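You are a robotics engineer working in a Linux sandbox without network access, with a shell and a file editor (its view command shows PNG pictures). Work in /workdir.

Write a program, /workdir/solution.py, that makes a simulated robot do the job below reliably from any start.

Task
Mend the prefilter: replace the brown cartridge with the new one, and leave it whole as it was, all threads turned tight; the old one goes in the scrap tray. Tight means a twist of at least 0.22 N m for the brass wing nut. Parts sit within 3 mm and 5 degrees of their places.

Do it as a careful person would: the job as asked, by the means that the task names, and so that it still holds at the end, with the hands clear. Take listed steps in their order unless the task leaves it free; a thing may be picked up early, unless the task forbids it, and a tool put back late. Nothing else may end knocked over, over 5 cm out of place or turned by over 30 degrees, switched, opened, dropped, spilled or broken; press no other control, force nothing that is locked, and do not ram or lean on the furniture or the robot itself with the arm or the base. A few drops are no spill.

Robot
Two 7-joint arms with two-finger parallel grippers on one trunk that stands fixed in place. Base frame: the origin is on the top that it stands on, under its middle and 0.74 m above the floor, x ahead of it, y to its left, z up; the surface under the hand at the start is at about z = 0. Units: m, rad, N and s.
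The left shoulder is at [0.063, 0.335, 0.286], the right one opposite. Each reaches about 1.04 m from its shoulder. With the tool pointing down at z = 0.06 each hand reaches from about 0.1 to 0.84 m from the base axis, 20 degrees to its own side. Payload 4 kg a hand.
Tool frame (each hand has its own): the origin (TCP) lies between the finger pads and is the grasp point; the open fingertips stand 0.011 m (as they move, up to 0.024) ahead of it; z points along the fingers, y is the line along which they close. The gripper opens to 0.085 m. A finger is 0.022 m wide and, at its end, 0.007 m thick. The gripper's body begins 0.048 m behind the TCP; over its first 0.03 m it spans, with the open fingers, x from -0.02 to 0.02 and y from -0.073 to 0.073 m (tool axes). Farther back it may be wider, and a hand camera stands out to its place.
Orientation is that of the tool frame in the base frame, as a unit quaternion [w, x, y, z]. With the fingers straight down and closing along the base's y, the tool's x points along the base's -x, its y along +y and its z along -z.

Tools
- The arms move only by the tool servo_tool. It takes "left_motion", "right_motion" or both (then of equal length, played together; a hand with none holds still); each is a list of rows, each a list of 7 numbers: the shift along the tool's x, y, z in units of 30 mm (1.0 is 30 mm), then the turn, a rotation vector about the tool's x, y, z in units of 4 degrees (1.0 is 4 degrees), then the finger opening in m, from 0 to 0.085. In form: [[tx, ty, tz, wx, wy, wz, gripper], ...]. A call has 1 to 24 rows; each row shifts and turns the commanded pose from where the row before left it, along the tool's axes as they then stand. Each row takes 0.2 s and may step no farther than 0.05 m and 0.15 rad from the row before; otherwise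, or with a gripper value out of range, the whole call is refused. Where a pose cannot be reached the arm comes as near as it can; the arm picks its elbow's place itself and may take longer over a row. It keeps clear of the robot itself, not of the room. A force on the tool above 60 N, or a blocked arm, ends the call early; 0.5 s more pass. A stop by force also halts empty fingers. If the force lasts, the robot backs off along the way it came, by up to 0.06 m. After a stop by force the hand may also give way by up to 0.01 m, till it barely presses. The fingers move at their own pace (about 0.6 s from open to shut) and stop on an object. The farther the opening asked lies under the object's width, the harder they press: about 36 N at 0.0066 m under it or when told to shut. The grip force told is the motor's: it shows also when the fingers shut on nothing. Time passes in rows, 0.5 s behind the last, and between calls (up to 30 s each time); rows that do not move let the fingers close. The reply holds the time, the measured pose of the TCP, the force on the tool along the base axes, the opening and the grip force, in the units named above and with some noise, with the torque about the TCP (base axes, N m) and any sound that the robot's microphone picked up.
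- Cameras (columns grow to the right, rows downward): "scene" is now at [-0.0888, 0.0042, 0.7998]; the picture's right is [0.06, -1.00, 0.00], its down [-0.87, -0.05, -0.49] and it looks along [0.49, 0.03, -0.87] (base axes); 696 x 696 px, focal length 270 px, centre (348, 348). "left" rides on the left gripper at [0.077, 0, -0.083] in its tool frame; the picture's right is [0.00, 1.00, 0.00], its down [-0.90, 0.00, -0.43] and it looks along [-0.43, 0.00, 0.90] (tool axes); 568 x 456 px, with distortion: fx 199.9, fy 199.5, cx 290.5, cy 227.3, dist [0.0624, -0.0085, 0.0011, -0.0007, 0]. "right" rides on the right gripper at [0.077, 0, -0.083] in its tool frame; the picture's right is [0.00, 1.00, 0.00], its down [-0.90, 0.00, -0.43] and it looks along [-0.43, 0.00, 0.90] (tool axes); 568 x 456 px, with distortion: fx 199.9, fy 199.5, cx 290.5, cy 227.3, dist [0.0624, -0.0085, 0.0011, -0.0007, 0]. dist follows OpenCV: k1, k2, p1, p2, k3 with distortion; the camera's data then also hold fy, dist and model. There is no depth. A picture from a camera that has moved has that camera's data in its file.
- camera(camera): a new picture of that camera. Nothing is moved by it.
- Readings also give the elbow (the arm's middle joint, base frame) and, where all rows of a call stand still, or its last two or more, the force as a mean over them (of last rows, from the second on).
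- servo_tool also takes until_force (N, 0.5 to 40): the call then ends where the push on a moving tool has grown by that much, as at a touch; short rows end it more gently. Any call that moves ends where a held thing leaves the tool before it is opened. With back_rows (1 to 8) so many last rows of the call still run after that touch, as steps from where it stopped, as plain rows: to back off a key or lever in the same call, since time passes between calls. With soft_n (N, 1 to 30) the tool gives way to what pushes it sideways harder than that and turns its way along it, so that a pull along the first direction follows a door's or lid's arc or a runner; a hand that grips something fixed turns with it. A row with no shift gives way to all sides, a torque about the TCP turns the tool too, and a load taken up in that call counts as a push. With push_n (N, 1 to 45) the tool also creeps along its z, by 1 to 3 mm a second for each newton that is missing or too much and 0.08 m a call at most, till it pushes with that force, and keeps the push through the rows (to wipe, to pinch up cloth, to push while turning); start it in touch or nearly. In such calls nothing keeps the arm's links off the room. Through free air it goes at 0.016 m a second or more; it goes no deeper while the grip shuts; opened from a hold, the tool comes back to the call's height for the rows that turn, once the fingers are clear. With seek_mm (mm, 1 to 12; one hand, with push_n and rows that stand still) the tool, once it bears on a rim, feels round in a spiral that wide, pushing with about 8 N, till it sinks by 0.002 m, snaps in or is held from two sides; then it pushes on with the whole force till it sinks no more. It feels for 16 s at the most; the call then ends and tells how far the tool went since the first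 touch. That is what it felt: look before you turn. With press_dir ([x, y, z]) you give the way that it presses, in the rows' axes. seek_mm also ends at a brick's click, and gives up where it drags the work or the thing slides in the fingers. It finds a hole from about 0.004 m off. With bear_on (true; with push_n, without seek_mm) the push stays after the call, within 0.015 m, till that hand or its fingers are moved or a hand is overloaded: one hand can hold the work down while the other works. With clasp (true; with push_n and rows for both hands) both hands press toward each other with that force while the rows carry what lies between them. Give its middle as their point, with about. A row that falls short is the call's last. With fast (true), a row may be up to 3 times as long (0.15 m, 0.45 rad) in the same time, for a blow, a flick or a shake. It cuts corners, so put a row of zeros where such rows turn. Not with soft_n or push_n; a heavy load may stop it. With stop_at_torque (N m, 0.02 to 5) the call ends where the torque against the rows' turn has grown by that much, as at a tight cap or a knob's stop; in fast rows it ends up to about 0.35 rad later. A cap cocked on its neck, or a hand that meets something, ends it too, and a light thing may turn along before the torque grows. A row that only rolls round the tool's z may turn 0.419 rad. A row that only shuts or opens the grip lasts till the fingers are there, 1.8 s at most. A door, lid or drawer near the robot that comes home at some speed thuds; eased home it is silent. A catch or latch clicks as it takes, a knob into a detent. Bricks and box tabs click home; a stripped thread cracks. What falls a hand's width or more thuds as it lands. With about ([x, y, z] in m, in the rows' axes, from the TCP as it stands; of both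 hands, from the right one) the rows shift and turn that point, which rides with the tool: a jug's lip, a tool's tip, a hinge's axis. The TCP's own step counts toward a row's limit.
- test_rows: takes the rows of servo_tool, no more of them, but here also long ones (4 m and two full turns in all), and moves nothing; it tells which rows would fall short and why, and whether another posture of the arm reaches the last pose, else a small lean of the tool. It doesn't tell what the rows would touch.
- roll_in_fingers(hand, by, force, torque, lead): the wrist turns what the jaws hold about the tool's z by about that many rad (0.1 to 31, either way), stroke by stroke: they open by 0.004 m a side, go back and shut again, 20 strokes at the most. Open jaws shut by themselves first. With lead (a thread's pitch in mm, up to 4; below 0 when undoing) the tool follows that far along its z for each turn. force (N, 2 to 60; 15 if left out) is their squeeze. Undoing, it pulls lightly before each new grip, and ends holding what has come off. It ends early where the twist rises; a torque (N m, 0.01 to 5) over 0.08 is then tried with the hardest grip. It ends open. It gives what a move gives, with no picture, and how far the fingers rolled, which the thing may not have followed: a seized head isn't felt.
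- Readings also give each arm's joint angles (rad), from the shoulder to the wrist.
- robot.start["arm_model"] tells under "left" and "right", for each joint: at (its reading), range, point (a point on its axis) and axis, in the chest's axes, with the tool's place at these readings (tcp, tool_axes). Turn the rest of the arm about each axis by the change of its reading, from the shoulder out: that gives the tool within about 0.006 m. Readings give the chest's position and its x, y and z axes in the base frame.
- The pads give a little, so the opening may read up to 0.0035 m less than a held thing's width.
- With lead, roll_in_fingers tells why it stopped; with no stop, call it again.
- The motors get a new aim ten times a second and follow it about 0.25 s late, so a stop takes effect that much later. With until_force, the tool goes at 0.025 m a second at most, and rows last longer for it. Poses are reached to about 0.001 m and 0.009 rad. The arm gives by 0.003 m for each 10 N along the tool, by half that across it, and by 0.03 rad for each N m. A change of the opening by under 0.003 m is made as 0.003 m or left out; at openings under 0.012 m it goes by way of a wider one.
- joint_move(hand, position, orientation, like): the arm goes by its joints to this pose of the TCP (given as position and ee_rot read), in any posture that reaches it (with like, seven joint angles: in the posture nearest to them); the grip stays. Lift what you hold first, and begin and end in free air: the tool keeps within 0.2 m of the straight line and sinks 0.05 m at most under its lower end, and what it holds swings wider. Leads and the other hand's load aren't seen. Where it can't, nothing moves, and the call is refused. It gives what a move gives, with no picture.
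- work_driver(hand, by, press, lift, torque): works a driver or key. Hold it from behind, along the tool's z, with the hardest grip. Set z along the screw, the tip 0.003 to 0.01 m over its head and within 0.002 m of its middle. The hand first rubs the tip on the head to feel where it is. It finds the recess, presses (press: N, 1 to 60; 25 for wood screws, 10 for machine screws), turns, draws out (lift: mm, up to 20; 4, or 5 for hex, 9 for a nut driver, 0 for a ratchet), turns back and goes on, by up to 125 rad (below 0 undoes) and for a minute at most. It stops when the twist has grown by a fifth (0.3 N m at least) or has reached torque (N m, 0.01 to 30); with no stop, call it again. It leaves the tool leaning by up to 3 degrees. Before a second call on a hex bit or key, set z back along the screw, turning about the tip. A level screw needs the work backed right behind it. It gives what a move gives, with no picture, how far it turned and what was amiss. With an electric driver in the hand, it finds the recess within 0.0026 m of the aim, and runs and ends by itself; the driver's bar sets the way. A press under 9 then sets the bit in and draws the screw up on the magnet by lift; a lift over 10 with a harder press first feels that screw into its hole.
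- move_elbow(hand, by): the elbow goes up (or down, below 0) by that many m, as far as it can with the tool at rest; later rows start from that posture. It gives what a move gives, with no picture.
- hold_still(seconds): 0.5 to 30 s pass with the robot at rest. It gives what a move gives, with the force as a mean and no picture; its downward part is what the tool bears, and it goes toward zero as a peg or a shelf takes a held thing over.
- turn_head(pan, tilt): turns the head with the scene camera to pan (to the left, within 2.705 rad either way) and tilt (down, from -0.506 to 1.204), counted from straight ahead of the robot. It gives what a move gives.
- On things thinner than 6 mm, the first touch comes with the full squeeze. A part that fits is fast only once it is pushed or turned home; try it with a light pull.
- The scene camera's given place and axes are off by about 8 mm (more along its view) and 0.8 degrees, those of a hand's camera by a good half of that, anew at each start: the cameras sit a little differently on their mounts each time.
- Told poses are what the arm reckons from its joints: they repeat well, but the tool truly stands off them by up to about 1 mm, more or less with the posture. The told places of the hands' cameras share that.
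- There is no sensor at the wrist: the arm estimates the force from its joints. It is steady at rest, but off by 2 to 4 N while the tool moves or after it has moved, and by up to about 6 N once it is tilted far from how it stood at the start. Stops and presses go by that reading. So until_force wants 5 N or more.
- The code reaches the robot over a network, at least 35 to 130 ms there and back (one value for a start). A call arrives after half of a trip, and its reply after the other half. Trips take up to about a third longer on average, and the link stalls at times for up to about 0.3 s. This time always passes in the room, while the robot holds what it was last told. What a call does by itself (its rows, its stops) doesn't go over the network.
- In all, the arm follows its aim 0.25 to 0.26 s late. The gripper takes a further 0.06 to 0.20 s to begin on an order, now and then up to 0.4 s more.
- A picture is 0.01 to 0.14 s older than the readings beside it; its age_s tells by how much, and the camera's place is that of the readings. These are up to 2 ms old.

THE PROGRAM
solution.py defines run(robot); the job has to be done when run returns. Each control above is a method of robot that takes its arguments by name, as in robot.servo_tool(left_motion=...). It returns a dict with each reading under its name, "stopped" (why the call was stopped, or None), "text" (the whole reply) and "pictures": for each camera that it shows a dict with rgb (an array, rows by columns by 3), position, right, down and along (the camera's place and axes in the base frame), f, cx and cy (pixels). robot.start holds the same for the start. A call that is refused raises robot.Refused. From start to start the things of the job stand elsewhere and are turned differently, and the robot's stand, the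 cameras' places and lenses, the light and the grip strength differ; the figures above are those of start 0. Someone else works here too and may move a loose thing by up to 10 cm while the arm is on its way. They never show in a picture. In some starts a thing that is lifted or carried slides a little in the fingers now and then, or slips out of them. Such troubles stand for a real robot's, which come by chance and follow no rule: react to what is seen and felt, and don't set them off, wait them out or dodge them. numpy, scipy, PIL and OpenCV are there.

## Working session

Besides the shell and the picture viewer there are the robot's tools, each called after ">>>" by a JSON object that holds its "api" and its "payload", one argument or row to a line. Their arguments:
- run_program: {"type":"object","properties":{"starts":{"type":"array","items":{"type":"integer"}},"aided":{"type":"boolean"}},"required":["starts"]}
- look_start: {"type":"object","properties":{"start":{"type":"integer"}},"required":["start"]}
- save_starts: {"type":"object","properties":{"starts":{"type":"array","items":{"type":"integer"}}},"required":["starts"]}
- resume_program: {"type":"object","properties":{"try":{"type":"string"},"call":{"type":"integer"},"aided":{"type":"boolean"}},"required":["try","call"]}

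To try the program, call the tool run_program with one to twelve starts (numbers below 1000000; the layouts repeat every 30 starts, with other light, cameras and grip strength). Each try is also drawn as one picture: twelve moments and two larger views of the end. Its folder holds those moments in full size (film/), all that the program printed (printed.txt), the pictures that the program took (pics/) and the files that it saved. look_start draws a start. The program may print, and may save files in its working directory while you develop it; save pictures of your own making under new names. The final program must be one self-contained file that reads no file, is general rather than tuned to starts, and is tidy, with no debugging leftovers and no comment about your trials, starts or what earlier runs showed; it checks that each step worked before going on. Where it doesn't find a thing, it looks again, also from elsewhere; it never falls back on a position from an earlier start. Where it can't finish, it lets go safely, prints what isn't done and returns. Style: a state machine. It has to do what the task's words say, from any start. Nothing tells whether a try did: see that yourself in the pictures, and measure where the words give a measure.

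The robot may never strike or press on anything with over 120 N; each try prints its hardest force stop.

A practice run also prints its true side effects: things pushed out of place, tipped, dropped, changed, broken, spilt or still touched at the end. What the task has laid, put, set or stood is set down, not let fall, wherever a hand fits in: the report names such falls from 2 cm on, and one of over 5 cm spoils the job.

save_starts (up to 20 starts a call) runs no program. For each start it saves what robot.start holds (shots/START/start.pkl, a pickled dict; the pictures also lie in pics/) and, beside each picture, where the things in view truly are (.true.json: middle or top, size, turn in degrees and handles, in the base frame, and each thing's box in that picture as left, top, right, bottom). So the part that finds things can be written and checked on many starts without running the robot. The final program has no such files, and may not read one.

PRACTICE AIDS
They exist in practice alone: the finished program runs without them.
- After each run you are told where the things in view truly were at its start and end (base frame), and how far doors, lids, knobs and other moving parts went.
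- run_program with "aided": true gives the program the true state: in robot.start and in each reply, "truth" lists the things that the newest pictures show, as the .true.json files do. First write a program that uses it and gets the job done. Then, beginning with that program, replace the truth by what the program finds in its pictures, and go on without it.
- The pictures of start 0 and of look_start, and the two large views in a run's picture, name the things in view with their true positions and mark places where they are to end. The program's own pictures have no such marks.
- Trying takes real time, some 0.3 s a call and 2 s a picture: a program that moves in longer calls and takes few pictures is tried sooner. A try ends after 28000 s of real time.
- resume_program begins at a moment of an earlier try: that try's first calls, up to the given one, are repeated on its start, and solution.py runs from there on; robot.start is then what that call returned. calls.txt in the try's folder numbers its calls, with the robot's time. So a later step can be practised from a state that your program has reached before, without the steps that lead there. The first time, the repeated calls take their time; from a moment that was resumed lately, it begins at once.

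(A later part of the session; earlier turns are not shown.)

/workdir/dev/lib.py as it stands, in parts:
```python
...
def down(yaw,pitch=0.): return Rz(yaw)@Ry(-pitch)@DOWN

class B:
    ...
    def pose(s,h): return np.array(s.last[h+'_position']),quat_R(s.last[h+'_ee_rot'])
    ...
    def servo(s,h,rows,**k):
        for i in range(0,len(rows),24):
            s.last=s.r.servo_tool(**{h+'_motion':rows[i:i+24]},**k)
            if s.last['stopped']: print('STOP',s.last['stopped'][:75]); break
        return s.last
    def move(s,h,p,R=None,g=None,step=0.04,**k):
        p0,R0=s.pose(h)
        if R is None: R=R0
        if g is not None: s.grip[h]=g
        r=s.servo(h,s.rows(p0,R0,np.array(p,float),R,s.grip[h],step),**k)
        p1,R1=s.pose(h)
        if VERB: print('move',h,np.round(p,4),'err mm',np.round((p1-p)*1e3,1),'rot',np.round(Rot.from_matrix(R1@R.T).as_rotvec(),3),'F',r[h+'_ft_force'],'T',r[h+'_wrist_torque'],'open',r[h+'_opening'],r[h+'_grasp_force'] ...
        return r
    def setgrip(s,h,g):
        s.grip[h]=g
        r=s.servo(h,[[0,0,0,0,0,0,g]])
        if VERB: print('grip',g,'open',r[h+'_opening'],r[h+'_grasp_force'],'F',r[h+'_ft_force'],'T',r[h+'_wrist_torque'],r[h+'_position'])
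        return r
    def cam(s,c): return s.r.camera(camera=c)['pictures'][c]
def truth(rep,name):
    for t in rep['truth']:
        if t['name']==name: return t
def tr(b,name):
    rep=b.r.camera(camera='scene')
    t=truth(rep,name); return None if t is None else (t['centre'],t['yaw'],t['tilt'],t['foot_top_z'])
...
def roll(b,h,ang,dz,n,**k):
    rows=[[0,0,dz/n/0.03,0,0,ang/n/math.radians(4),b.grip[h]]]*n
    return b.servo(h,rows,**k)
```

>>> {"api": "resume_program", "payload": {
  "try": "007_start0",
  "call": 242,
  "aided": true
}}

```text
start 0: the program ran to its end; ended at 377 s after 36 calls; force stops 0; side effects: wf nut is still touched; picture: runs/008_start0/film.png
truly, at the start (base frame, m): cartridge middle [0.259, -0.21, 0.055], turned 42.0 degrees; clear filter dome middle [0.36, -0.1, 0.119], turned -90.0 degrees; brass wing nut middle [0.36, -0.1, 0.204], turned -90.0 degrees; brown cartridge middle [0.36, -0.1, 0.108], turned -90.0 degrees; scrap top [0.34, 0.19, 0.004], turned -90.0 degrees; scrap tray middle [0.34, 0.19, 0.015], turned -90.0 degrees; food tin middle [0.12, -0.08, 0.053], turned -97.0 degrees; leaflet middle [0.712, 0.025, 0.133], turned -89.0 degrees
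truly, at the end (base frame, m): cartridge middle [0.36, -0.101, 0.108], turned 42.0 degrees; clear filter dome middle [0.36, -0.099, 0.119], turned -91.0 degrees; brass wing nut middle [0.36, -0.1, 0.208], turned -161.0 degrees; brown cartridge middle [0.34, 0.19, 0.059], turned -90.0 degrees; scrap top [0.34, 0.19, 0.004], turned -90.0 degrees; food tin middle [0.12, -0.08, 0.053], turned -97.0 degrees; scrap tray middle [0.34, 0.19, 0.015], turned -90.0 degrees; leaflet middle [0.712, 0.025, 0.133], turned -89.0 degrees
-0.6] T [-0.15, -0.16, 0.32] o 0.0175 35.7  []
1 151.5 [0.3604, -0.1006, 0.2224] F [0.3, -0.8, -1.2] T [0.08, 0.0, 0.28] o 0.0175 35.7  []
2 146.5 [0.3604, -0.1006, 0.2224] F [0.4, -0.4, -1.0] T [-0.04, -0.04, 0.22] o 0.0175 35.8  []
3 141.2 [0.3603, -0.1006, 0.2223] F [-0.3, 1.0, -1.2] T [-0.19, -0.11, 0.11] o 0.0175 35.9  []
([0.36, -0.1, 0.208], -61.0, 0, [0.197, 0.22])
4 136.3 [0.3603, -0.1007, 0.2223] F [0.1, 1.0, -0.5] T [-0.13, -0.05, 0.1] o 0.0175 36.4  []
5 131.2 [0.3602, -0.1007, 0.2223] F [-0.1, 0.9, -0.9] T [-0.05, -0.22, -0.06] o 0.0175 35.8  []
6 126.3 [0.3602, -0.1008, 0.2223] F [-0.1, 0.7, -0.4] T [-0.02, -0.2, -0.09] o 0.0175 35.7  []
7 121.3 [0.3602, -0.1008, 0.2223] F [-0.3, 0.4, -0.5] T [-0.09, -0.21, -0.18] o 0.0175 35.9  []
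([0.36, -0.1, 0.208], -81.0, 0, [0.197, 0.22])
8 116.1 [0.3601, -0.1008, 0.2223] F [0.4, -0.6, -1.4] T [0.04, 0.0, -0.13] o 0.0175 35.9  []
9 111.3 [0.3601, -0.1008, 0.2222] F [0.5, -0.8, -0.4] T [0.18, 0.05, -0.16] o 0.0175 36.2  []
10 106.4 [0.36, -0.1008, 0.2222] F [1.2, -1.5, -0.6] T [0.27, 0.22, -0.09] o 0.0175 36.0  []
11 101.2 [0.36, -0.1009, 0.2222] F [0.5, -0.9, -0.2] T [0.12, 0.07, -0.06] o 0.0175 35.8  []
([0.36, -0.1, 0.208], -101.0, 0, [0.197, 0.22])
12 96.2 [0.3599, -0.1009, 0.2222] F [-2.2, -0.7, -0.1] T [0.17, 0.09, 0.11] o 0.0175 35.5  []
13 91.6 [0.3599, -0.1008, 0.2222] F [-1.9, -0.3, -0.2] T [0.04, 0.2, 0.09] o 0.0175 35.3  []
14 86.4 [0.3597, -0.1009, 0.2221] F [-1.7, -1.0, 0.2] T [-0.08, 0.07, 0.1] o 0.0175 35.8  []
15 81.4 [0.3597, -0.1009, 0.222] F [-1.1, -0.5, -1.5] T [-0.19, 0.14, 0.06] o 0.0175 36.3  []
([0.36, -0.1, 0.208], -121.0, 0, [0.196, 0.219])
16 76.2 [0.3598, -0.1009, 0.222] F [-3.2, -0.9, -1.7] T [0.04, -0.15, 0.05] o 0.0175 36.0  []
17 71.4 [0.3597, -0.1008, 0.222] F [-2.3, -0.2, -1.3] T [-0.07, -0.12, 0.05] o 0.0175 35.5  []
18 66.3 [0.3596, -0.1008, 0.2219] F [-3.2, -0.2, 0.2] T [0.03, -0.21, 0.09] o 0.0175 35.5  []
19 61.4 [0.3596, -0.1008, 0.2219] F [-2.1, 0.0, 0.0] T [0.01, -0.05, 0.05] o 0.0175 36.0  []
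([0.36, -0.1, 0.208], -141.0, 0, [0.196, 0.219])
20 56.3 [0.3596, -0.1007, 0.2219] F [-2.3, -0.7, 0.9] T [0.12, -0.08, 0.02] o 0.0175 36.2  []
21 51.4 [0.3595, -0.1007, 0.2219] F [-1.7, -0.2, -0.6] T [0.13, -0.09, 0.04] o 0.0175 35.5  []
22 46.3 [0.3595, -0.1006, 0.2219] F [-2.5, -1.1, -1.6] T [0.21, -0.09, 0.07] o 0.0175 35.3  []
23 41.5 [0.3595, -0.1006, 0.2219] F [-2.2, -0.7, -1.2] T [0.09, -0.04, 0.08] o 0.0175 35.9  []
([0.36, -0.1, 0.208], -161.0, 0, [0.196, 0.219])
```

```bash
cd /workdir; d=$(ls -d runs/* | tail -1); echo $d; head -c 2600 $d/printed.txt;  tail -1 $d/calls.txt
```

```text
runs/008_start0
STOP stopped in row 13 (right hand): the torque grew by the amount asked; the co
0 161.0 -0.1 0.24 0.0175 [0.1, -0.9, -2.0]
time_s: 351.5
left_position: [0.3398, 0.1901, 0.3504]
left_ee_rot: [-0.002, 0.0, 1.0, 0.001]
left_ft_force: [1.8, -1.9, -1.6]
left_wrist_torque: [0.29, 0.47, -0.02]
left_opening: 0.0853
left_grasp_force: 0.0
left_joint angles: [0.243, 0.014, -0.218, 1.707, 0.002, 1.426, 2.681]
left_elbow: [0.0659, 0.3339, 0.7068]
right_position: [0.3604, -0.1005, 0.2224]
right_ee_rot: [0.0, 0.986, -0.165, -0.002]
right_ft_force: [0.1, -0.9, -2.0]
right_wrist_torque: [-0.02, 0.03, 0.24]
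right_opening: 0.0175
right_grasp_force: 35.7
right_joint angles: [-0.208, 0.606, -1.318, 1.819, 0.623, 1.223, -1.63]
right_elbow: [0.2869, -0.3879, 0.635]
right joints allow a turn about the tool's z of: [1.92, -5.236]
chest position: [-0.0001, -0.0, 0.286]
chest axes: [[1.0, 0.0, 0.0], [0.0, 1.0, 0.0], [0.0, 0.0, 1.0]]
head pan, tilt: [0.059, 1.054]
stopped in row 13 (right hand): the torque grew by the amount asked; the commanded pose is now the measured one
([0.36, -0.1, 0.208], -41.0, 0, [0.197, 0.22])
0 156.3 [0.3604, -0.1005, 0.2224] F [-0.2, 0.9, -0.6] T [-0.15, -0.16, 0.32] o 0.0175 35.7  []
1 151.5 [0.3604, -0.1006, 0.2224] F [0.3, -0.8, -1.2] T [0.08, 0.0, 0.28] o 0.0175 35.7  []
2 146.5 [0.3604, -0.1006, 0.2224] F [0.4, -0.4, -1.0] T [-0.04, -0.04, 0.22] o 0.0175 35.8  []
3 141.2 [0.3603, -0.1006, 0.2223] F [-0.3, 1.0, -1.2] T [-0.19, -0.11, 0.11] o 0.0175 35.9  []
([0.36, -0.1, 0.208], -61.0, 0, [0.197, 0.22])
4 136.3 [0.3603, -0.1007, 0.2223] F [0.1, 1.0, -0.5] T [-0.13, -0.05, 0.1] o 0.0175 36.4  []
5 131.2 [0.3602, -0.1007, 0.2223] F [-0.1, 0.9, -0.9] T [-0.05, -0.22, -0.06] o 0.0175 35.8  []
6 126.3 [0.3602, -0.1008, 0.2223] F [-0.1, 0.7, -0.4] T [-0.02, -0.2, -0.09] o 0.0175 35.7  []
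7 121.3 [0.3602, -0.1008, 0.2223] F [-0.3, 0.4, -0.5] T [-0.09, -0.21, -0.18] o 0.0175 35.9  []
([0.36, -0.1, 0.208], -81.0, 0, [0.197, 0.22])
8 116.1 [0.3601, -0.1008, 0.2223] F [0.4, -0.6, -1.4] T [0.04, 0.0, -0.13] o 0.0175 35.9  []
9 111.3 [0.3601, -0.1008, 0.2222] F [0.5, -0.8, -0.4] T [0.18, 0.05, -0.16] o 0.0175 36.2  []
10 106.4 [0.36, -0.1008, 0.2222] F [1.2, -1.5, -0.6] T [0.27, 0.22, -0.09] o 0.0175 36.0  []
11 101.2 [0.36, -0.1009, 0.2222] F [0.5, -0.9, -0.2] T [0.12, 0.07, -0.06] o 0.0175 35.8  []
([0.36, -0.1, 0.208], -101.0, 0, [0.197, 0.22])
12 96.2 [0.3599, -0.1009, 0.2222] F [-2.2, -0.7, -0.1] T [0.17, 0.09, 0.11] o 0.0175 35.5  []
13 91.6 [0.3599, -0.1008, 0.2222] F [-1.9, -0.3, -0.2] T [0.04, 0.2, 0.09] o 0.0175 35.3  []
14 86.4 [0.3597, -0.1009, 0.22278 376.5 s camera
```

```bash
cd /workdir; cat > dev/e7.py <<'E'
def yaw(b,h):
    R=b.pose(h)[1]; return round(math.degrees(math.atan2(-R[1,0],-R[0,0])),1)
def run(robot):
    b=B(robot); b.last=robot.hold_still(seconds=0.5)
    c=[0.36,-0.1]; h='right'
    # now at yaw 41.5; nut aligned with that grip
    b.setgrip(h,0.075); roll(b,h,-math.radians(180),0,8)
    for k in range(6):
        b.setgrip(h,0.0); t0=b.last[h+'_wrist_torque'][2]
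        r=roll(b,h,math.pi,0.000625,10,stop_at_torque=0.6)
        print(k,yaw(b,h),t0,r[h+'_wrist_torque'][2],r[h+'_opening'],r[h+'_ft_force'],r[h+'_joint angles'])
        if r['stopped']: break
        b.setgrip(h,0.075); roll(b,h,-math.pi,0,8)
    print(tr(b,'brass wing nut'))
    for rep in range(2):
        out=[]
        for k in range(18):
            r=roll(b,h,math.radians(10),0,2); out.append(r[h+'_wrist_torque'][2])
        print(out, r[h+'_joint angles']); roll(b,h,-math.pi,0,8)
    b.setgrip(h,0.0)
    for k in range(9):
        r=roll(b,h,math.radians(10),0,2); print(k,yaw(b,h),r[h+'_wrist_torque'][2],r[h+'_opening'])
E
cat dev/lib.py dev/e7.py > solution.py
```

```text
(no output)
```

>>> {"api": "resume_program", "payload": {
  "try": "008_start0",
  "call": 278,
  "aided": true
}}

```text
start 0: the program ran to its end; ended at 487 s after 76 calls; force stops 0; side effects: wf nut is still touched; picture: runs/009_start0/film.png
truly, at the start (base frame, m): cartridge middle [0.259, -0.21, 0.055], turned 42.0 degrees; clear filter dome middle [0.36, -0.1, 0.119], turned -90.0 degrees; brass wing nut middle [0.36, -0.1, 0.204], turned -90.0 degrees; brown cartridge middle [0.36, -0.1, 0.108], turned -90.0 degrees; scrap top [0.34, 0.19, 0.004], turned -90.0 degrees; scrap tray middle [0.34, 0.19, 0.015], turned -90.0 degrees; food tin middle [0.12, -0.08, 0.053], turned -97.0 degrees; leaflet middle [0.712, 0.025, 0.133], turned -89.0 degrees
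truly, at the end (base frame, m): cartridge middle [0.36, -0.101, 0.108], turned 42.0 degrees; clear filter dome middle [0.36, -0.099, 0.119], turned -91.0 degrees; brass wing nut middle [0.36, -0.1, 0.204], turned 109.0 degrees; brown cartridge middle [0.34, 0.19, 0.059], turned -90.0 degrees; scrap top [0.34, 0.19, 0.004], turned -90.0 degrees; food tin middle [0.12, -0.08, 0.053], turned -97.0 degrees; scrap tray middle [0.34, 0.19, 0.015], turned -90.0 degrees; leaflet middle [0.712, 0.025, 0.133], turned -89.0 degrees
0 41.2 -0.02 -0.07 0.0175 [-2.0, -2.0, -0.2] [1.183, 0.29, 0.682, 1.871, -0.213, 1.052, -2.836]
1 41.2 0.03 0.06 0.0175 [-2.6, -2.0, 1.1] [1.237, 0.304, 0.759, 1.873, -0.241, 1.059, -2.805]
2 40.9 0.01 -0.12 0.0175 [-2.4, -2.9, 3.2] [1.292, 0.323, 0.838, 1.874, -0.276, 1.066, -2.77]
3 40.9 -0.03 0.08 0.0175 [-0.7, -2.0, 0.3] [1.344, 0.342, 0.916, 1.878, -0.311, 1.072, -2.735]
4 41.1 0.11 0.03 0.0175 [-1.5, -1.0, -0.9] [1.391, 0.358, 0.988, 1.887, -0.344, 1.077, -2.691]
5 40.9 0.01 0.05 0.0175 [-1.9, -3.0, -0.1] [1.433, 0.391, 1.066, 1.883, -0.387, 1.1, -2.646]
([0.36, -0.1, 0.204], -161.0, 0, [0.193, 0.216])
[-0.04, 0.01, 0.03, 0.0, -0.05, -0.05, -0.03, -0.07, -0.2, 0.06, -0.04, -0.05, -0.14, 0.0, -0.09, -0.15, -0.11, 0.02] [0.663, 0.269, 0.024, 1.857, -0.016, 1.019, -3.051]
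[-0.03, 0.0, -0.01, 0.15, 0.02, 0.08, 0.13, 0.0, -0.05, -0.06, -0.05, -0.03, -0.07, -0.14, -0.1, -0.11, 0.01, -0.13] [0.663, 0.269, 0.023, 1.857, -0.012, 1.019, -3.054]
0 -148.7 -0.06 0.0175
1 -158.8 -0.1 0.0175
2 -168.9 -0.03 0.0175
3 -178.6 0.04 0.0175
4 171.3 0.23 0.0175
5 161.4 0.1 0.0175
6 151.2 0.08 0.0175
7 141.0 0.13 0.0175
8 131.4 0.11 0.0175
```

```bash
cd /workdir; d=$(ls -d runs/* | tail -1); echo $d; tail -1 $d/calls.txt
```

```text
runs/009_start0
354 487.2 s servo_tool
```

```bash
cd /workdir; cat > dev/e8.py <<'E'
def yaw(b,h):
    R=b.pose(h)[1]; return round(math.degrees(math.atan2(-R[1,0],-R[0,0])),1)
def run(robot):
    b=B(robot); b.last=robot.hold_still(seconds=0.5)
    h='right'; b.grip[h]=0.
    b.setgrip(h,0.075); roll(b,h,-math.pi,0,8); b.setgrip(h,0.0)
    y0=yaw(b,h)
    for k in range(36):
        r=roll(b,h,math.radians(4),0,1); print(k,round((y0-yaw(b,h))%360-4*(k+1),1),r[h+'_wrist_torque'][2],r[h+'_opening'],r[h+'_grasp_force'],r[h+'_ft_force'][2],[l for l in r['text'].split('\n') if not l.startswith(('left','right','chest','head','time'))], tr(b,'brass wing nut')[1] if k%4==3 else '')
E
cat dev/lib.py dev/e8.py > solution.py
```

```text
(no output)
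```

>>> {"api": "resume_program", "payload": {
  "try": "009_start0",
  "call": 354,
  "aided": true
}}

```text
start 0: the program ran to its end; ended at 525 s after 49 calls; force stops 0; side effects: wf nut is still touched; picture: runs/010_start0/film.png
truly, at the start (base frame, m): cartridge middle [0.259, -0.21, 0.055], turned 42.0 degrees; clear filter dome middle [0.36, -0.1, 0.119], turned -90.0 degrees; brass wing nut middle [0.36, -0.1, 0.204], turned -90.0 degrees; brown cartridge middle [0.36, -0.1, 0.108], turned -90.0 degrees; scrap top [0.34, 0.19, 0.004], turned -90.0 degrees; scrap tray middle [0.34, 0.19, 0.015], turned -90.0 degrees; food tin middle [0.12, -0.08, 0.053], turned -97.0 degrees; leaflet middle [0.712, 0.025, 0.133], turned -89.0 degrees
truly, at the end (base frame, m): cartridge middle [0.36, -0.101, 0.108], turned 42.0 degrees; clear filter dome middle [0.36, -0.099, 0.119], turned -91.0 degrees; brass wing nut middle [0.36, -0.1, 0.204], turned 13.0 degrees; brown cartridge middle [0.34, 0.19, 0.059], turned -90.0 degrees; scrap top [0.34, 0.19, 0.004], turned -90.0 degrees; food tin middle [0.12, -0.08, 0.053], turned -97.0 degrees; scrap tray middle [0.34, 0.19, 0.015], turned -90.0 degrees; leaflet middle [0.712, 0.025, 0.133], turned -89.0 degrees
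0 0.1 -0.03 0.0175 35.9 1.0 [] 
1 -0.2 0.03 0.0175 35.6 0.6 [] 
2 0.0 0.03 0.0175 35.0 1.2 [] 
3 -0.1 -0.02 0.0175 35.6 1.6 [] 93.0
4 -0.1 -0.03 0.0175 36.0 -0.1 [] 
5 0.1 -0.04 0.0175 35.2 0.6 [] 
6 -0.1 -0.03 0.0175 35.8 0.8 [] 
7 -0.4 0.0 0.0175 36.3 -1.0 [] 77.0
8 -0.1 0.04 0.0175 35.6 -0.5 [] 
9 0.0 -0.08 0.0175 35.8 -0.9 [] 
10 -0.1 -0.03 0.0175 35.6 0.2 [] 
11 0.1 -0.01 0.0175 36.3 -0.5 [] 61.0
12 -0.2 0.02 0.0175 36.6 0.3 [] 
13 0.0 -0.01 0.0175 35.7 -1.1 [] 
14 -0.1 0.06 0.0175 35.5 -1.5 [] 
15 -0.1 -0.02 0.0175 35.8 0.1 [] 45.0
16 0.0 0.01 0.0175 36.1 -0.3 [] 
17 -0.3 0.03 0.0175 35.9 -0.4 [] 
18 -0.2 0.03 0.0175 35.7 0.1 [] 
19 -0.3 0.04 0.0175 35.7 -0.7 [] 30.0
20 -0.3 0.13 0.0175 35.5 -0.4 [] 
21 -0.4 0.2 0.0175 35.8 -1.1 [] 
22 -0.7 0.36 0.0181 35.6 -0.9 [] 
23 -0.6 0.26 0.0184 35.7 -2.1 [] 21.0
24 -0.5 0.21 0.0184 36.4 -2.3 [] 
25 -0.5 0.17 0.0184 35.7 -0.6 [] 
26 -0.5 0.22 0.0189 36.0 0.3 [] 
27 -0.4 0.2 0.0189 35.7 0.5 [] 14.0
28 -0.2 0.06 0.0189 36.2 -0.4 [] 
29 -0.1 0.14 0.0189 35.8 0.8 [] 
30 0.1 0.05 0.0189 35.7 0.9 [] 
31 0.2 0.04 0.0189 35.4 -0.4 [] 13.0
32 0.0 0.0 0.0184 36.0 -1.0 [] 
33 0.5 -0.12 0.0181 35.8 0.6 [] 
34 -0.1 0.23 0.0175 35.6 -0.7 [] 
35 -0.8 0.49 0.0181 35.9 -0.6 [] 13.0
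```

```bash
cd /workdir; tail -1 runs/010_start0/calls.txt; cat > dev/e9.py <<'E'
def yaw(b,h):
    R=b.pose(h)[1]; return round(math.degrees(math.atan2(-R[1,0],-R[0,0])),1)
def run(robot):
    b=B(robot); b.last=robot.hold_still(seconds=0.5)
    h='right'; b.grip[h]=0.
    y0=yaw(b,h)
    for k in range(30):
        r=roll(b,h,math.radians(3),0,1); print(k,round((y0-yaw(b,h))%360-3*(k+1),1),r[h+'_wrist_torque'][2],r[h+'_opening'],r[h+'_grasp_force'],r[h+'_ft_force'][2],[l for l in r['text'].split('\n') if not l.startswith(('left','right','chest','head','time'))], tr(b,'brass wing nut')[1] if k%2==1 else '')
    b.cam(h)
E
cat dev/lib.py dev/e9.py > solution.py
```

```text
403 524.5 s camera
```

>>> {"api": "resume_program", "payload": {
  "try": "010_start0",
  "call": 403,
  "aided": true
}}

```text
start 0: the program ran to its end; ended at 552 s after 47 calls; force stops 0; side effects: wf nut is still touched; picture: runs/011_start0/film.png
truly, at the start (base frame, m): cartridge middle [0.259, -0.21, 0.055], turned 42.0 degrees; clear filter dome middle [0.36, -0.1, 0.119], turned -90.0 degrees; brass wing nut middle [0.36, -0.1, 0.204], turned -90.0 degrees; brown cartridge middle [0.36, -0.1, 0.108], turned -90.0 degrees; scrap top [0.34, 0.19, 0.004], turned -90.0 degrees; scrap tray middle [0.34, 0.19, 0.015], turned -90.0 degrees; food tin middle [0.12, -0.08, 0.053], turned -97.0 degrees; leaflet middle [0.712, 0.025, 0.133], turned -89.0 degrees
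truly, at the end (base frame, m): cartridge middle [0.36, -0.101, 0.108], turned 42.0 degrees; clear filter dome middle [0.36, -0.099, 0.119], turned -91.0 degrees; brass wing nut middle [0.36, -0.1, 0.204], turned -45.0 degrees; brown cartridge middle [0.34, 0.19, 0.059], turned -90.0 degrees; scrap top [0.34, 0.19, 0.004], turned -90.0 degrees; food tin middle [0.12, -0.08, 0.053], turned -97.0 degrees; scrap tray middle [0.34, 0.19, 0.015], turned -90.0 degrees; leaflet middle [0.712, 0.025, 0.133], turned -89.0 degrees
0 -0.5 0.57 0.0184 35.6 -1.3 [] 
1 -1.1 1.18 0.0189 35.6 0.4 [] 13.0
2 -1.6 1.26 0.0192 35.4 -0.7 [] 
3 -1.5 1.32 0.0197 36.5 -2.0 [] 8.0
4 -1.9 1.26 0.0197 35.5 -0.1 [] 
5 -2.0 1.49 0.02 35.6 -1.6 [] 3.0
6 -1.9 1.36 0.0205 36.3 1.1 [] 
7 -2.0 1.38 0.0208 36.0 -1.2 [] -1.0
8 -2.4 1.62 0.0219 35.2 -1.2 [] 
9 -2.2 1.61 0.0232 35.8 -1.2 [] -3.0
10 -2.4 1.55 0.0235 36.3 0.0 [] 
11 -2.7 1.77 0.0243 35.6 -1.3 [] -7.0
12 -3.0 2.0 0.0251 35.9 0.2 [] 
13 -2.9 2.07 0.0259 35.7 0.1 [] -10.0
14 -3.1 1.98 0.0265 35.6 -1.2 [] 
15 -3.2 2.06 0.0267 35.5 -1.4 [] -15.0
16 -3.6 2.39 0.0275 35.9 -1.2 [] 
17 -3.5 2.55 0.0284 35.6 0.1 [] -18.0
18 -3.6 2.59 0.0289 35.4 -0.3 [] 
19 -4.0 2.57 0.0292 35.6 0.2 [] -23.0
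20 -4.0 2.71 0.03 35.8 -0.1 [] 
21 -4.2 2.85 0.0305 36.0 -0.3 [] -27.0
22 -4.3 2.87 0.0308 36.0 0.6 [] 
23 -4.5 2.96 0.0316 35.9 0.1 [] -32.0
24 -4.7 2.96 0.0321 35.7 0.3 [] 
25 -5.0 2.99 0.0324 35.8 -0.3 [] -36.0
26 -4.9 3.09 0.0332 36.2 -0.6 [] 
27 -5.4 3.35 0.0335 36.2 -0.7 [] -41.0
28 -5.5 3.26 0.034 35.4 -1.0 [] 
29 -5.7 3.28 0.0348 35.7 -0.4 [] -45.0
```

```bash
cd /workdir; cat > dev/e10.py <<'E'
def run(robot):
    b=B(robot); b.last=robot.hold_still(seconds=0.5)
    c=np.array(truth(robot.start,'brass wing nut')['centre']); T=np.array(truth(robot.start,'scrap')['top'])
    for h in ('left','right'):
        p0,R0=b.pose(h)
        for yaw in (0,-1.0,1.0):
            rows=b.rows(p0,R0,np.array([T[0],T[1],0.3]),down(yaw),0.085,step=1,turn=3)+b.rows(np.array([T[0],T[1],0.3]),down(yaw),np.array([T[0],T[1],0.114]),down(yaw),0.085,step=1)
            r=robot.test_rows(**{h+'_motion':rows}); print(h,yaw,r['text'][:260])
    print({k:v for k,v in r.items() if k not in('text','truth')})
    b.move('left',[0.37,0.33,0.45],down(0))
    h='right'
    p,R=b.pose(h)
    rng=np.random.default_rng(0)
    for k in range(6):
        q=np.array([c[0],c[1],0.33])+rng.uniform(-1,1,3)*(0.05 if k<4 else 0.003); Q=down(-1.5+(rng.uniform(-1,1) if k<4 else 0))
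        b.servo(h,b.rows(p,R,q,Q,0.085)); p,R=q,Q
        out=[np.round((b.pose(h)[0]-q)*1e3,1).tolist()]
        for j in range(3):
            b.last=robot.hold_still(seconds=0.5); out.append(np.round((b.pose(h)[0]-q)*1e3,1).tolist())
        print(out,np.round(Rot.from_matrix(b.pose(h)[1]@R.T).as_rotvec(),3))
    if T[0]<0.1:
        b.move(h,[0.2,0.05,0.34],down(-1.0)); b.move(h,[T[0],T[1],0.25],down(-1.0)); b.move(h,[T[0],T[1],0.114],down(-1.0)); print(b.last['right_position'],b.last['right_elbow'],b.last['right_joint angles'],b.last['stopped']); b.cam('scene')
E
cat dev/lib.py dev/e10.py > solution.py
```

```text
(no output)
```

>>> {"api": "run_program", "payload": {
  "starts": [6,2],
  "aided": true
}}

```text
start 6: the program ran to its end; ended at 43 s after 36 calls; force stops 0; side effects: none; picture: runs/012_start6/film.png
truly, at the start (base frame, m): cartridge middle [0.295, -0.23, 0.055], turned -41.0 degrees; clear filter dome middle [0.219, 0.007, 0.119], turned -45.0 degrees; brass wing nut middle [0.219, 0.007, 0.204], turned -45.0 degrees; brown cartridge middle [0.219, 0.007, 0.108], turned -45.0 degrees; scrap top [0.0, 0.198, 0.004], turned -45.0 degrees; leaflet middle [0.469, 0.117, 0.133], turned -36.0 degrees
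truly, at the end (base frame, m): cartridge middle [0.295, -0.23, 0.055], turned -41.0 degrees; clear filter dome middle [0.219, 0.007, 0.119], turned -45.0 degrees; brass wing nut middle [0.219, 0.007, 0.204], turned -45.0 degrees; brown cartridge middle [0.219, 0.007, 0.108], turned -45.0 degrees; scrap top [0.0, 0.198, 0.004], turned -45.0 degrees; scrap tray middle [0.0, 0.198, 0.015], turned -45.0 degrees; food tin middle [0.035, -0.148, 0.053], turned -52.0 degrees; leaflet middle [0.469, 0.117, 0.133], turned -36.0 degrees
left 0 left hand would fall short: row 2 (row 2: joint 4 at its end (1 is at the shoulder); short by 0.048 m and 0.0 rad; no clear posture reaches the last pose from here; it does with the tool turned by [0.262, 0.0, 0.0] rad about the base axes)
left -1.0 left hand would fall short: row 2 (row 2: joint 4, 7 at its end (1 is at the shoulder); short by 0.048 m and 0.0 rad; no clear posture reaches the last pose from here; it does with the tool turned by [0.227, 0.14, 0.0] rad about the base axes)
left 1.0 left hand would fall short: row 2 (row 2: joint 4 at its end (1 is at the shoulder); short by 0.048 m and 0.0 rad; no clear posture reaches the last pose from here; it does with the tool turned by [0.262, 0.052, 0.0] rad about the base axes)
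right 0 every row is in reach
right -1.0 every row is in reach
right 1.0 every row is in reach
{'stopped': None, 'every row is in reach': '', 'pictures': {}}
[[0.1, 0.1, -1.1], [0.4, 0.2, -0.7], [0.4, 0.2, -0.7], [0.4, 0.2, -0.7]] [-0.001  0.004  0.   ]
[[0.6, 0.1, -1.1], [0.4, -0.1, -1.2], [0.4, -0.1, -1.2], [0.4, -0.1, -1.2]] [ 0.002 -0.001 -0.002]
[[0.3, 0.6, -0.6], [0.5, 0.4, -0.8], [0.5, 0.4, -0.8], [0.5, 0.4, -0.8]] [ 0.001 -0.002  0.   ]
[[-0.1, 0.0, -0.9], [-0.4, 0.5, -1.0], [-0.4, 0.4, -0.9], [-0.4, 0.4, -0.9]] [-0.004 -0.    -0.001]
[[0.2, 0.3, -1.3], [0.5, -0.0, -1.1], [0.5, -0.0, -1.2], [0.5, -0.0, -1.2]] [-0.004  0.001 -0.003]
[[0.5, 0.4, -1.1], [0.6, 0.6, -1.1], [0.6, 0.6, -1.0], [0.6, 0.6, -1.0]] [-0.004  0.001 -0.003]
[0.0006, 0.1975, 0.1139] [0.115, -0.044, 0.589] [1.403, 0.771, -0.49, 1.463, 0.4, 1.009, 0.154] None

start 2: the program ran to its end; ended at 36 s after 32 calls; force stops 0; side effects: none; picture: runs/012_start2/film.png
truly, at the start (base frame, m): cartridge middle [0.307, -0.202, 0.055], turned -39.0 degrees; clear filter dome middle [0.36, 0.0, 0.119], turned -90.0 degrees; brass wing nut middle [0.36, 0.0, 0.204], turned -90.0 degrees; brown cartridge middle [0.36, 0.0, 0.108], turned -90.0 degrees; scrap top [0.34, 0.29, 0.004], turned -90.0 degrees; leaflet middle [0.59, -0.108, 0.133], turned -77.0 degrees; scrap tray middle [0.34, 0.29, 0.015], turned -90.0 degrees
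truly, at the end (base frame, m): cartridge middle [0.307, -0.202, 0.055], turned -39.0 degrees; clear filter dome middle [0.36, 0.0, 0.119], turned -90.0 degrees; brass wing nut middle [0.36, 0.0, 0.204], turned -90.0 degrees; brown cartridge middle [0.36, 0.0, 0.108], turned -90.0 degrees; scrap top [0.34, 0.29, 0.004], turned -90.0 degrees; leaflet middle [0.59, -0.108, 0.133], turned -77.0 degrees; food tin middle [0.12, 0.02, 0.053], turned -97.0 degrees; scrap tray middle [0.34, 0.29, 0.015], turned -90.0 degrees
left 0 every row is in reach
left -1.0 every row is in reach
left 1.0 every row is in reach
right 0 right hand would fall short: row 1, 2 (row 1: the arm would meet the other arm; short by 0.209 m and 0.0 rad; no clear posture reaches the last pose from here; it does with the tool turned by [0.0, -0.262, 0.0] rad about the base axes)
right -1.0 right hand would fall short: row 1, 2 (row 1: the arm would meet the other arm; short by 0.209 m and 0.454 rad; no clear posture reaches the last pose from here; it does with the tool turned by [0.14, -0.227, 0.0] rad about the base axes)
right 1.0 right hand would fall short: row 1, 2 (row 1: the arm would meet the other arm; short by 0.209 m and 0.454 rad; no clear posture reaches the last pose from here; it does with the tool turned by [0.052, -0.262, 0.0] rad about the base axes)
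{'stopped': None, 'right hand would fall short': 'row 1, 2 (row 1: the arm would meet the other arm; short by 0.209 m and 0.454 rad; no clear posture reaches the last pose from here; it does with the tool turned by [0.052, -0.262, 0.0] rad about the base axes)', 'pictures': {}}
[[-0.1, -0.2, -0.8], [-0.3, -0.2, -0.1], [-0.2, -0.2, -0.2], [-0.3, -0.2, -0.2]] [-0.005  0.002  0.002]
[[-0.1, 0.4, -0.7], [-0.3, 0.2, -0.7], [-0.3, 0.2, -0.8], [-0.3, 0.2, -0.8]] [0.    0.    0.001]
[[-0.1, 0.4, -1.0], [0.0, 0.4, -1.1], [0.0, 0.4, -1.1], [0.0, 0.4, -1.1]] [-0.001  0.002  0.   ]
[[-0.1, -0.7, -0.7], [-0.3, -0.3, -0.9], [-0.3, -0.3, -0.8], [-0.3, -0.3, -0.8]] [-0.001 -0.003  0.004]
[[-0.6, 0.7, -1.3], [-0.5, 0.2, -0.8], [-0.5, 0.3, -0.9], [-0.5, 0.3, -0.9]] [-0.004  0.004  0.001]
[[0.1, 0.2, -0.6], [0.1, 0.3, -0.9], [0.1, 0.3, -0.8], [0.1, 0.4, -0.8]] [-0.004  0.004  0.001]
```

```bash
cd /workdir; for d in $(ls -d runs/* | tail -2); do echo $d; cat $d/printed.txt; done
```

```text
runs/012_start2
left 0 every row is in reach
left -1.0 every row is in reach
left 1.0 every row is in reach
right 0 right hand would fall short: row 1, 2 (row 1: the arm would meet the other arm; short by 0.209 m and 0.0 rad; no clear posture reaches the last pose from here; it does with the tool turned by [0.0, -0.262, 0.0] rad about the base axes)
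right -1.0 right hand would fall short: row 1, 2 (row 1: the arm would meet the other arm; short by 0.209 m and 0.454 rad; no clear posture reaches the last pose from here; it does with the tool turned by [0.14, -0.227, 0.0] rad about the base axes)
right 1.0 right hand would fall short: row 1, 2 (row 1: the arm would meet the other arm; short by 0.209 m and 0.454 rad; no clear posture reaches the last pose from here; it does with the tool turned by [0.052, -0.262, 0.0] rad about the base axes)
{'stopped': None, 'right hand would fall short': 'row 1, 2 (row 1: the arm would meet the other arm; short by 0.209 m and 0.454 rad; no clear posture reaches the last pose from here; it does with the tool turned by [0.052, -0.262, 0.0] rad about the base axes)', 'pictures': {}}
[[-0.1, -0.2, -0.8], [-0.3, -0.2, -0.1], [-0.2, -0.2, -0.2], [-0.3, -0.2, -0.2]] [-0.005  0.002  0.002]
[[-0.1, 0.4, -0.7], [-0.3, 0.2, -0.7], [-0.3, 0.2, -0.8], [-0.3, 0.2, -0.8]] [0.    0.    0.001]
[[-0.1, 0.4, -1.0], [0.0, 0.4, -1.1], [0.0, 0.4, -1.1], [0.0, 0.4, -1.1]] [-0.001  0.002  0.   ]
[[-0.1, -0.7, -0.7], [-0.3, -0.3, -0.9], [-0.3, -0.3, -0.8], [-0.3, -0.3, -0.8]] [-0.001 -0.003  0.004]
[[-0.6, 0.7, -1.3], [-0.5, 0.2, -0.8], [-0.5, 0.3, -0.9], [-0.5, 0.3, -0.9]] [-0.004  0.004  0.001]
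[[0.1, 0.2, -0.6], [0.1, 0.3, -0.9], [0.1, 0.3, -0.8], [0.1, 0.4, -0.8]] [-0.004  0.004  0.001]
runs/012_start6
left 0 left hand would fall short: row 2 (row 2: joint 4 at its end (1 is at the shoulder); short by 0.048 m and 0.0 rad; no clear posture reaches the last pose from here; it does with the tool turned by [0.262, 0.0, 0.0] rad about the base axes)
left -1.0 left hand would fall short: row 2 (row 2: joint 4, 7 at its end (1 is at the shoulder); short by 0.048 m and 0.0 rad; no clear posture reaches the last pose from here; it does with the tool turned by [0.227, 0.14, 0.0] rad about the base axes)
left 1.0 left hand would fall short: row 2 (row 2: joint 4 at its end (1 is at the shoulder); short by 0.048 m and 0.0 rad; no clear posture reaches the last pose from here; it does with the tool turned by [0.262, 0.052, 0.0] rad about the base axes)
right 0 every row is in reach
right -1.0 every row is in reach
right 1.0 every row is in reach
{'stopped': None, 'every row is in reach': '', 'pictures': {}}
[[0.1, 0.1, -1.1], [0.4, 0.2, -0.7], [0.4, 0.2, -0.7], [0.4, 0.2, -0.7]] [-0.001  0.004  0.   ]
[[0.6, 0.1, -1.1], [0.4, -0.1, -1.2], [0.4, -0.1, -1.2], [0.4, -0.1, -1.2]] [ 0.002 -0.001 -0.002]
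[[0.3, 0.6, -0.6], [0.5, 0.4, -0.8], [0.5, 0.4, -0.8], [0.5, 0.4, -0.8]] [ 0.001 -0.002  0.   ]
[[-0.1, 0.0, -0.9], [-0.4, 0.5, -1.0], [-0.4, 0.4, -0.9], [-0.4, 0.4, -0.9]] [-0.004 -0.    -0.001]
[[0.2, 0.3, -1.3], [0.5, -0.0, -1.1], [0.5, -0.0, -1.2], [0.5, -0.0, -1.2]] [-0.004  0.001 -0.003]
[[0.5, 0.4, -1.1], [0.6, 0.6, -1.1], [0.6, 0.6, -1.0], [0.6, 0.6, -1.0]] [-0.004  0.001 -0.003]
[0.0006, 0.1975, 0.1139] [0.115, -0.044, 0.589] [1.403, 0.771, -0.49, 1.463, 0.4, 1.009, 0.154] None
```

```bash
cd /workdir; cat > dev/a1.py <<'E'
import math, pickle
import numpy as np
from scipy.spatial.transform import Rotation as Rot
PI=math.pi
DOWN=np.diag([-1.,1.,-1.])
def frame(yaw,pitch=0.): return Rot.from_euler('ZY',[yaw,-pitch]).as_matrix()@DOWN
class Hand:
    def __init__(s,w,name):
        s.w,s.name=w,name; s.grip=0.085; s.yaw=0.; s.pitch=0.; s.sync()
    def read(s,k): return s.w.last[s.name+'_'+k]
    @property
    def pos(s): return np.array(s.read('position'))
    @property
    def rot(s):
        q=s.read('ee_rot'); return Rot.from_quat([*q[1:],q[0]]).as_matrix()
    def sync(s):
        s.p,s.R=s.pos,s.rot
        y=math.atan2(-s.R[0,1],s.R[1,1]); s.yaw+=(y-s.yaw+PI)%(2*PI)-PI
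    def rows(s,p=None,yaw=None,pitch=0.,step=0.04,turn=0.14):
        p=s.p if p is None else np.array(p,float); yaw=s.yaw if yaw is None else yaw
        pure=np.linalg.norm(p-s.p)<1e-9 and pitch==s.pitch==0
        n=max(1,math.ceil(np.linalg.norm(p-s.p)/step),math.ceil(math.hypot(yaw-s.yaw,pitch-s.pitch)/turn))
        out=[];P,R=s.p,s.R
        for i in range(1,n+1):
            t=i/n; Q=s.p+(p-s.p)*t; S=frame(s.yaw+(yaw-s.yaw)*t,s.pitch+(pitch-s.pitch)*t)
            out.append([*map(float,R.T@(Q-P)/0.03),*map(float,Rot.from_matrix(R.T@S).as_rotvec()/math.radians(4)),s.grip]); P,R=Q,S
        s.p,s.R,s.yaw,s.pitch=P,R,yaw,pitch
        return out
    def spin(s,ang,dz=0.,turn=0.4):
        n=math.ceil(abs(ang)/turn); s.yaw+=ang; s.R=Rot.from_euler('z',ang).as_matrix()@s.R; s.p=s.p+[0,0,dz]
        return [[0,0,-dz/n/0.03,0,0,-ang/n/math.radians(4),s.grip]]*n
    def jaws(s,g):
        s.grip=g; return [[0,0,0,0,0,0,g]]
    def play(s,rows,**k):
        for i in range(0,len(rows),24):
            r=s.w.last=s.w.robot.servo_tool(**{s.name+'_motion':rows[i:i+24]},**k)
            extra=[l for l in r['text'].split('\n') if not l.startswith(('left_','right_','left j','right j','chest','head','time'))]
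            if extra and 'as much as was asked' not in extra[0]: print('  NOTE',r['time_s'],extra)
            if r['stopped'] or k.get('push_n'): s.sync(); break
        return r['stopped']
    def go(s,p=None,yaw=None,pitch=0.,step=0.04,**k):
        st=s.play(s.rows(p,yaw,pitch,step),**k)
        if np.linalg.norm(s.pos-s.p)>0.004: print('  SHORT',s.name,s.p,s.pos)
        return st
    def settle(s,p):
        for i in range(4):
            e=np.array(p)-s.pos
            if np.linalg.norm(e[:2])<0.0004 and abs(e[2])<0.001: break
            s.p=s.pos; s.go(p)
class W:
    def __init__(s,robot): s.robot=robot; s.last=robot.start; s.T={}; s.log=[]; s.upd(robot.start); s.L=Hand(s,'left'); s.R=Hand(s,'right')
    def upd(s,r):
        for t in r['truth']: s.T[t['name']]=t
    def look(s,c,tag):
        r=s.robot.camera(camera=c); s.upd(r)
        s.log.append(dict(tag=tag,cam=c,pic=r['pictures'][c],truth=r['truth'],read={k:v for k,v in s.last.items() if k not in('truth','pictures','text')}))
        return r
    def xy(s,n):
        t=s.T[n]; return np.array(t.get('centre',t.get('top'))[:2])
    def inhand(s,H,n,tag):
        r=s.look(H.name,tag); t=s.T[n]
        print(tag,s.last['time_s'],'seen' if any(x['name']==n for x in r['truth']) else 'UNSEEN','rel mm',np.round(H.rot.T@(np.array(t['centre'])-H.pos)*1e3,0),'tilt',t['tilt'],'o',H.read('opening'),'elbow z',H.read('elbow')[2])
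NUT,DOME,OLD,NEW='brass wing nut','clear filter dome','brown cartridge','cartridge'
def obstacles(w,skip=None):
    pts=[]
    for n,t in w.T.items():
        if n in('scrap',skip): continue
        a=math.radians(t['yaw']); u=np.array([math.cos(a),math.sin(a)]); v=np.array([-u[1],u[0]])
        for i in np.linspace(-.5,.5,9):
            for j in np.linspace(-.5,.5,5): pts.append([*(np.array(t['centre'][:2])+u*i*t['size'][0]+v*j*t['size'][1]),t['foot_top_z'][1]])
    a=math.radians(w.yaw0); u=np.array([math.cos(a),math.sin(a)])
    for i in np.linspace(-.12,.12,9): pts.append([*(w.c+u*i),0.05])
    pts.append([*w.c,0.21])
    for p in ([0,0],[0.06,-0.33],[0.06,0.33]):
        for k in range(8): pts.append([p[0]+0.06*math.cos(k*PI/4),p[1]+0.06*math.sin(k*PI/4),1])
    return np.array(pts)
def best_yaw(w,xy,z,skip,cands):
    O=obstacles(w,skip); best=[]
    for y in cands:
        R=frame(y); d=1
        for q in ([0,0.05,0.02],[0,-0.05,0.02],[0,0.07,-0.03],[0,-0.07,-0.03],[0.09,0.04,-0.06],[0.09,-0.04,-0.06]):
            P=np.array([*xy,z])+R@q; m=O[:,2]>P[2]-0.02
            d=min(d,np.linalg.norm(O[m,:2]-P[:2],axis=1).min())
        best.append(min(d,0.06)-0.003*abs(y+1.5))
    return cands[int(np.argmax(best))]
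def spot(w):
    O=obstacles(w); G=np.array([[x,y] for x in np.arange(0.1,0.55,0.01) for y in np.arange(-0.5,0.1,0.01)])
    d=np.linalg.norm(G[:,None]-O[None,:,:2],axis=2).min(1)
    sc=np.minimum(d,0.12)-0.1*np.linalg.norm(G-w.c,axis=1)-(np.linalg.norm(G-[0.06,-0.33],axis=1)<0.27)
    print('spot',G[sc.argmax()],d[sc.argmax()]); return G[sc.argmax()]
YAWS=list(np.arange(-4.5,0.01,0.25))
def fetch(w,H,n,z,tag,opening=0.085,yawfix=None):
    for k in range(4):
        xy=w.xy(n)
        y=best_yaw(w,xy,z,n,YAWS if yawfix is None else [a for a in math.radians(w.T[n]['yaw']+yawfix)+PI*np.arange(-3,2) if -5<a<0])
        H.go([*H.p[:2],0.32]); H.grip=0.085; H.go([*xy,0.32],y); w.look(H.name,tag+'_high')
        if np.linalg.norm(w.xy(n)-xy)>0.003: print('MOVED at high',n,xy,w.xy(n),w.T[n]); continue
        H.go([*xy,z+0.055]); w.look(H.name,tag+'_low')
        if np.linalg.norm(w.xy(n)-xy)>0.003: print('MOVED at low',n,xy,w.xy(n),w.T[n]); continue
        H.grip=opening; H.go([*xy,z]); H.settle([*xy,z]); H.play(H.jaws(0.0)); w.inhand(H,n,tag+'_grip'); return
def put(w,H,n,xy,z,tag,high):
    H.go([*H.p[:2],high],step=0.03); w.inhand(H,n,tag+'_lifted')
    H.go([*xy,high],best_yaw(w,xy,z,n,YAWS) if H.name=='right' else None); H.go([*xy,z+0.04]); w.inhand(H,n,tag+'_carried')
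    H.go([*xy,z-0.01],step=0.005,until_force=6); print(tag,'touch',H.pos[2]-z)
    H.play(H.jaws(0.085 if n!=NUT else 0.05)); H.go([*xy,z+0.06]); w.look(H.name,tag+'_put'); print(w.T[n]); H.go([*xy,0.32])
def mount(w,H,n,ztouch,zseat,tag,high):
    H.go([*H.p[:2],high],step=0.03); w.inhand(H,n,tag+'_lifted')
    H.go([*w.c,high],H.yaw if n!=NUT else -1.2); H.go([*w.c,ztouch+0.012]); H.settle([*w.c,ztouch+0.012]); w.inhand(H,n,tag+'_carried')
    for k in range(3):
        H.go([*H.p[:2],zseat-0.015],step=0.005,until_force=7); print(tag,'stop',np.round((H.pos-[*w.c,zseat])*1e3,1))
        if H.pos[2]<zseat+0.003: break
        H.play(H.jaws(0.0)*2,push_n=8,seek_mm=5); print(tag,'seek',np.round((H.pos-[*w.c,zseat])*1e3,1))
        if H.pos[2]<zseat+0.003: break
    w.inhand(H,n,tag+'_seated')
def run(robot):
    w=W(robot)
    try: job(w)
    finally: pickle.dump(w.log,open('log.pkl','wb'))
def job(w):
    L,H=w.L,w.R
    L.go([0.36,0.33,0.45]); H.go([0.36,-0.30,0.45],-0.3)
    w.last=w.robot.turn_head(pan=-0.1,tilt=1.1)
    for c in('scene','left','right'): w.look(c,'survey')
    c=w.c=w.xy(NUT); w.yaw0=w.T[NUT]['yaw']
    for dx,dy,z,y in [(0,0,0.33,-0.3),(0,0,0.25,-0.3),(0.06,0,0.25,-1.5),(0,0,0.25,-2.7),(0,0.05,0.25,-3.9),(0,-0.05,0.28,-3.9),(0,0,0.25,-4.8)]:
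        H.go([*(c+frame(y)[:2,:2]@[-dx,dy]),z],y); w.look('right','calib')
    y=[a for a in math.radians(w.yaw0+22.5)+PI*np.arange(-3,2) if -5.3<a<-5.3+PI][0]
    z=0.218; H.grip=0.07; H.go([*c,0.25],y); H.go([*c,z]); H.settle([*c,z])
    for k in range(24):
        z0=H.pos[2]
        H.play(H.jaws(0.0)+H.spin(PI,0.000625)+H.rows(H.p+[0,0,0.004])+H.jaws(0.0)); z+=0.000625
        if H.pos[2]-z0>0.003: break
        H.play(H.jaws(0.07)+H.rows([*c,z])+H.spin(-PI))
    print('off after',k+1,H.pos[2]-z0,H.read('joint angles')); w.inhand(H,NUT,'nut_off')
    put(w,H,NUT,spot(w),0.026,'nut',0.30)
    H.grip=0.085; H.go([*c,0.32],-1.5); H.go([*c,0.25]); w.look('right','dome_on'); H.go([*c,0.196]); H.settle([*c,0.196]); H.play(H.jaws(0.)); w.inhand(H,DOME,'dome_grip')
    put(w,H,DOME,spot(w),0.151,'dome',0.375)
    T=w.xy('scrap'); G=L if np.linalg.norm(T-[0.06,0.33])>0.26 else H
    if G is L: H.go([0.36,-0.33,0.40]); L.go([*c,0.33],0.8)
    else: H.go([*c,0.33],-1.5)
    G.go([*c,0.25]); w.look(G.name,'old_on'); G.go([*c,0.164]); G.play(G.jaws(0.)); w.inhand(G,OLD,'old_grip')
    put(w,G,OLD,T,0.115,'old',0.335)
    if G is L: L.go([0.36,0.33,0.45],0.)
    else: H.go([*c,0.33])
    fetch(w,H,NEW,0.111,'new'); mount(w,H,NEW,0.318,0.164,'new',0.335); H.play(H.jaws(0.085)); H.go([*c,0.25]); w.look('right','new_on'); print(w.T[NEW])
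    fetch(w,H,DOME,0.151,'dome2'); mount(w,H,DOME,0.358,0.196,'dome2',0.375); H.play(H.jaws(0.085)); H.go([*c,0.25]); w.look('right','dome_on2'); print(w.T[DOME])
    fetch(w,H,NUT,0.026,'nut2',0.05,-22.5); mount(w,H,NUT,0.233,0.226,'nut2',0.30)
    z=0.226; H.go([*H.p[:2],H.pos[2]-0.001])
    for k in range(20):
        st=H.play(H.jaws(0.0)+H.spin(-PI,-0.000625,turn=0.2),stop_at_torque=0.7); z-=0.000625
        if st: break
        H.play(H.jaws(0.07)+H.rows([*c,max(z,0.218)])+H.spin(PI))
    t=H.read('wrist_torque')[2]; o=H.read('opening'); H.play(H.jaws(0.07)); print('tight after',k+1,t,H.read('wrist_torque')[2],o)
    H.go([*c,0.25]); w.look('right','end'); print(w.T[NUT]); H.go([*c,0.35])
E
cp dev/a1.py solution.py
```

```text
(no output)
```

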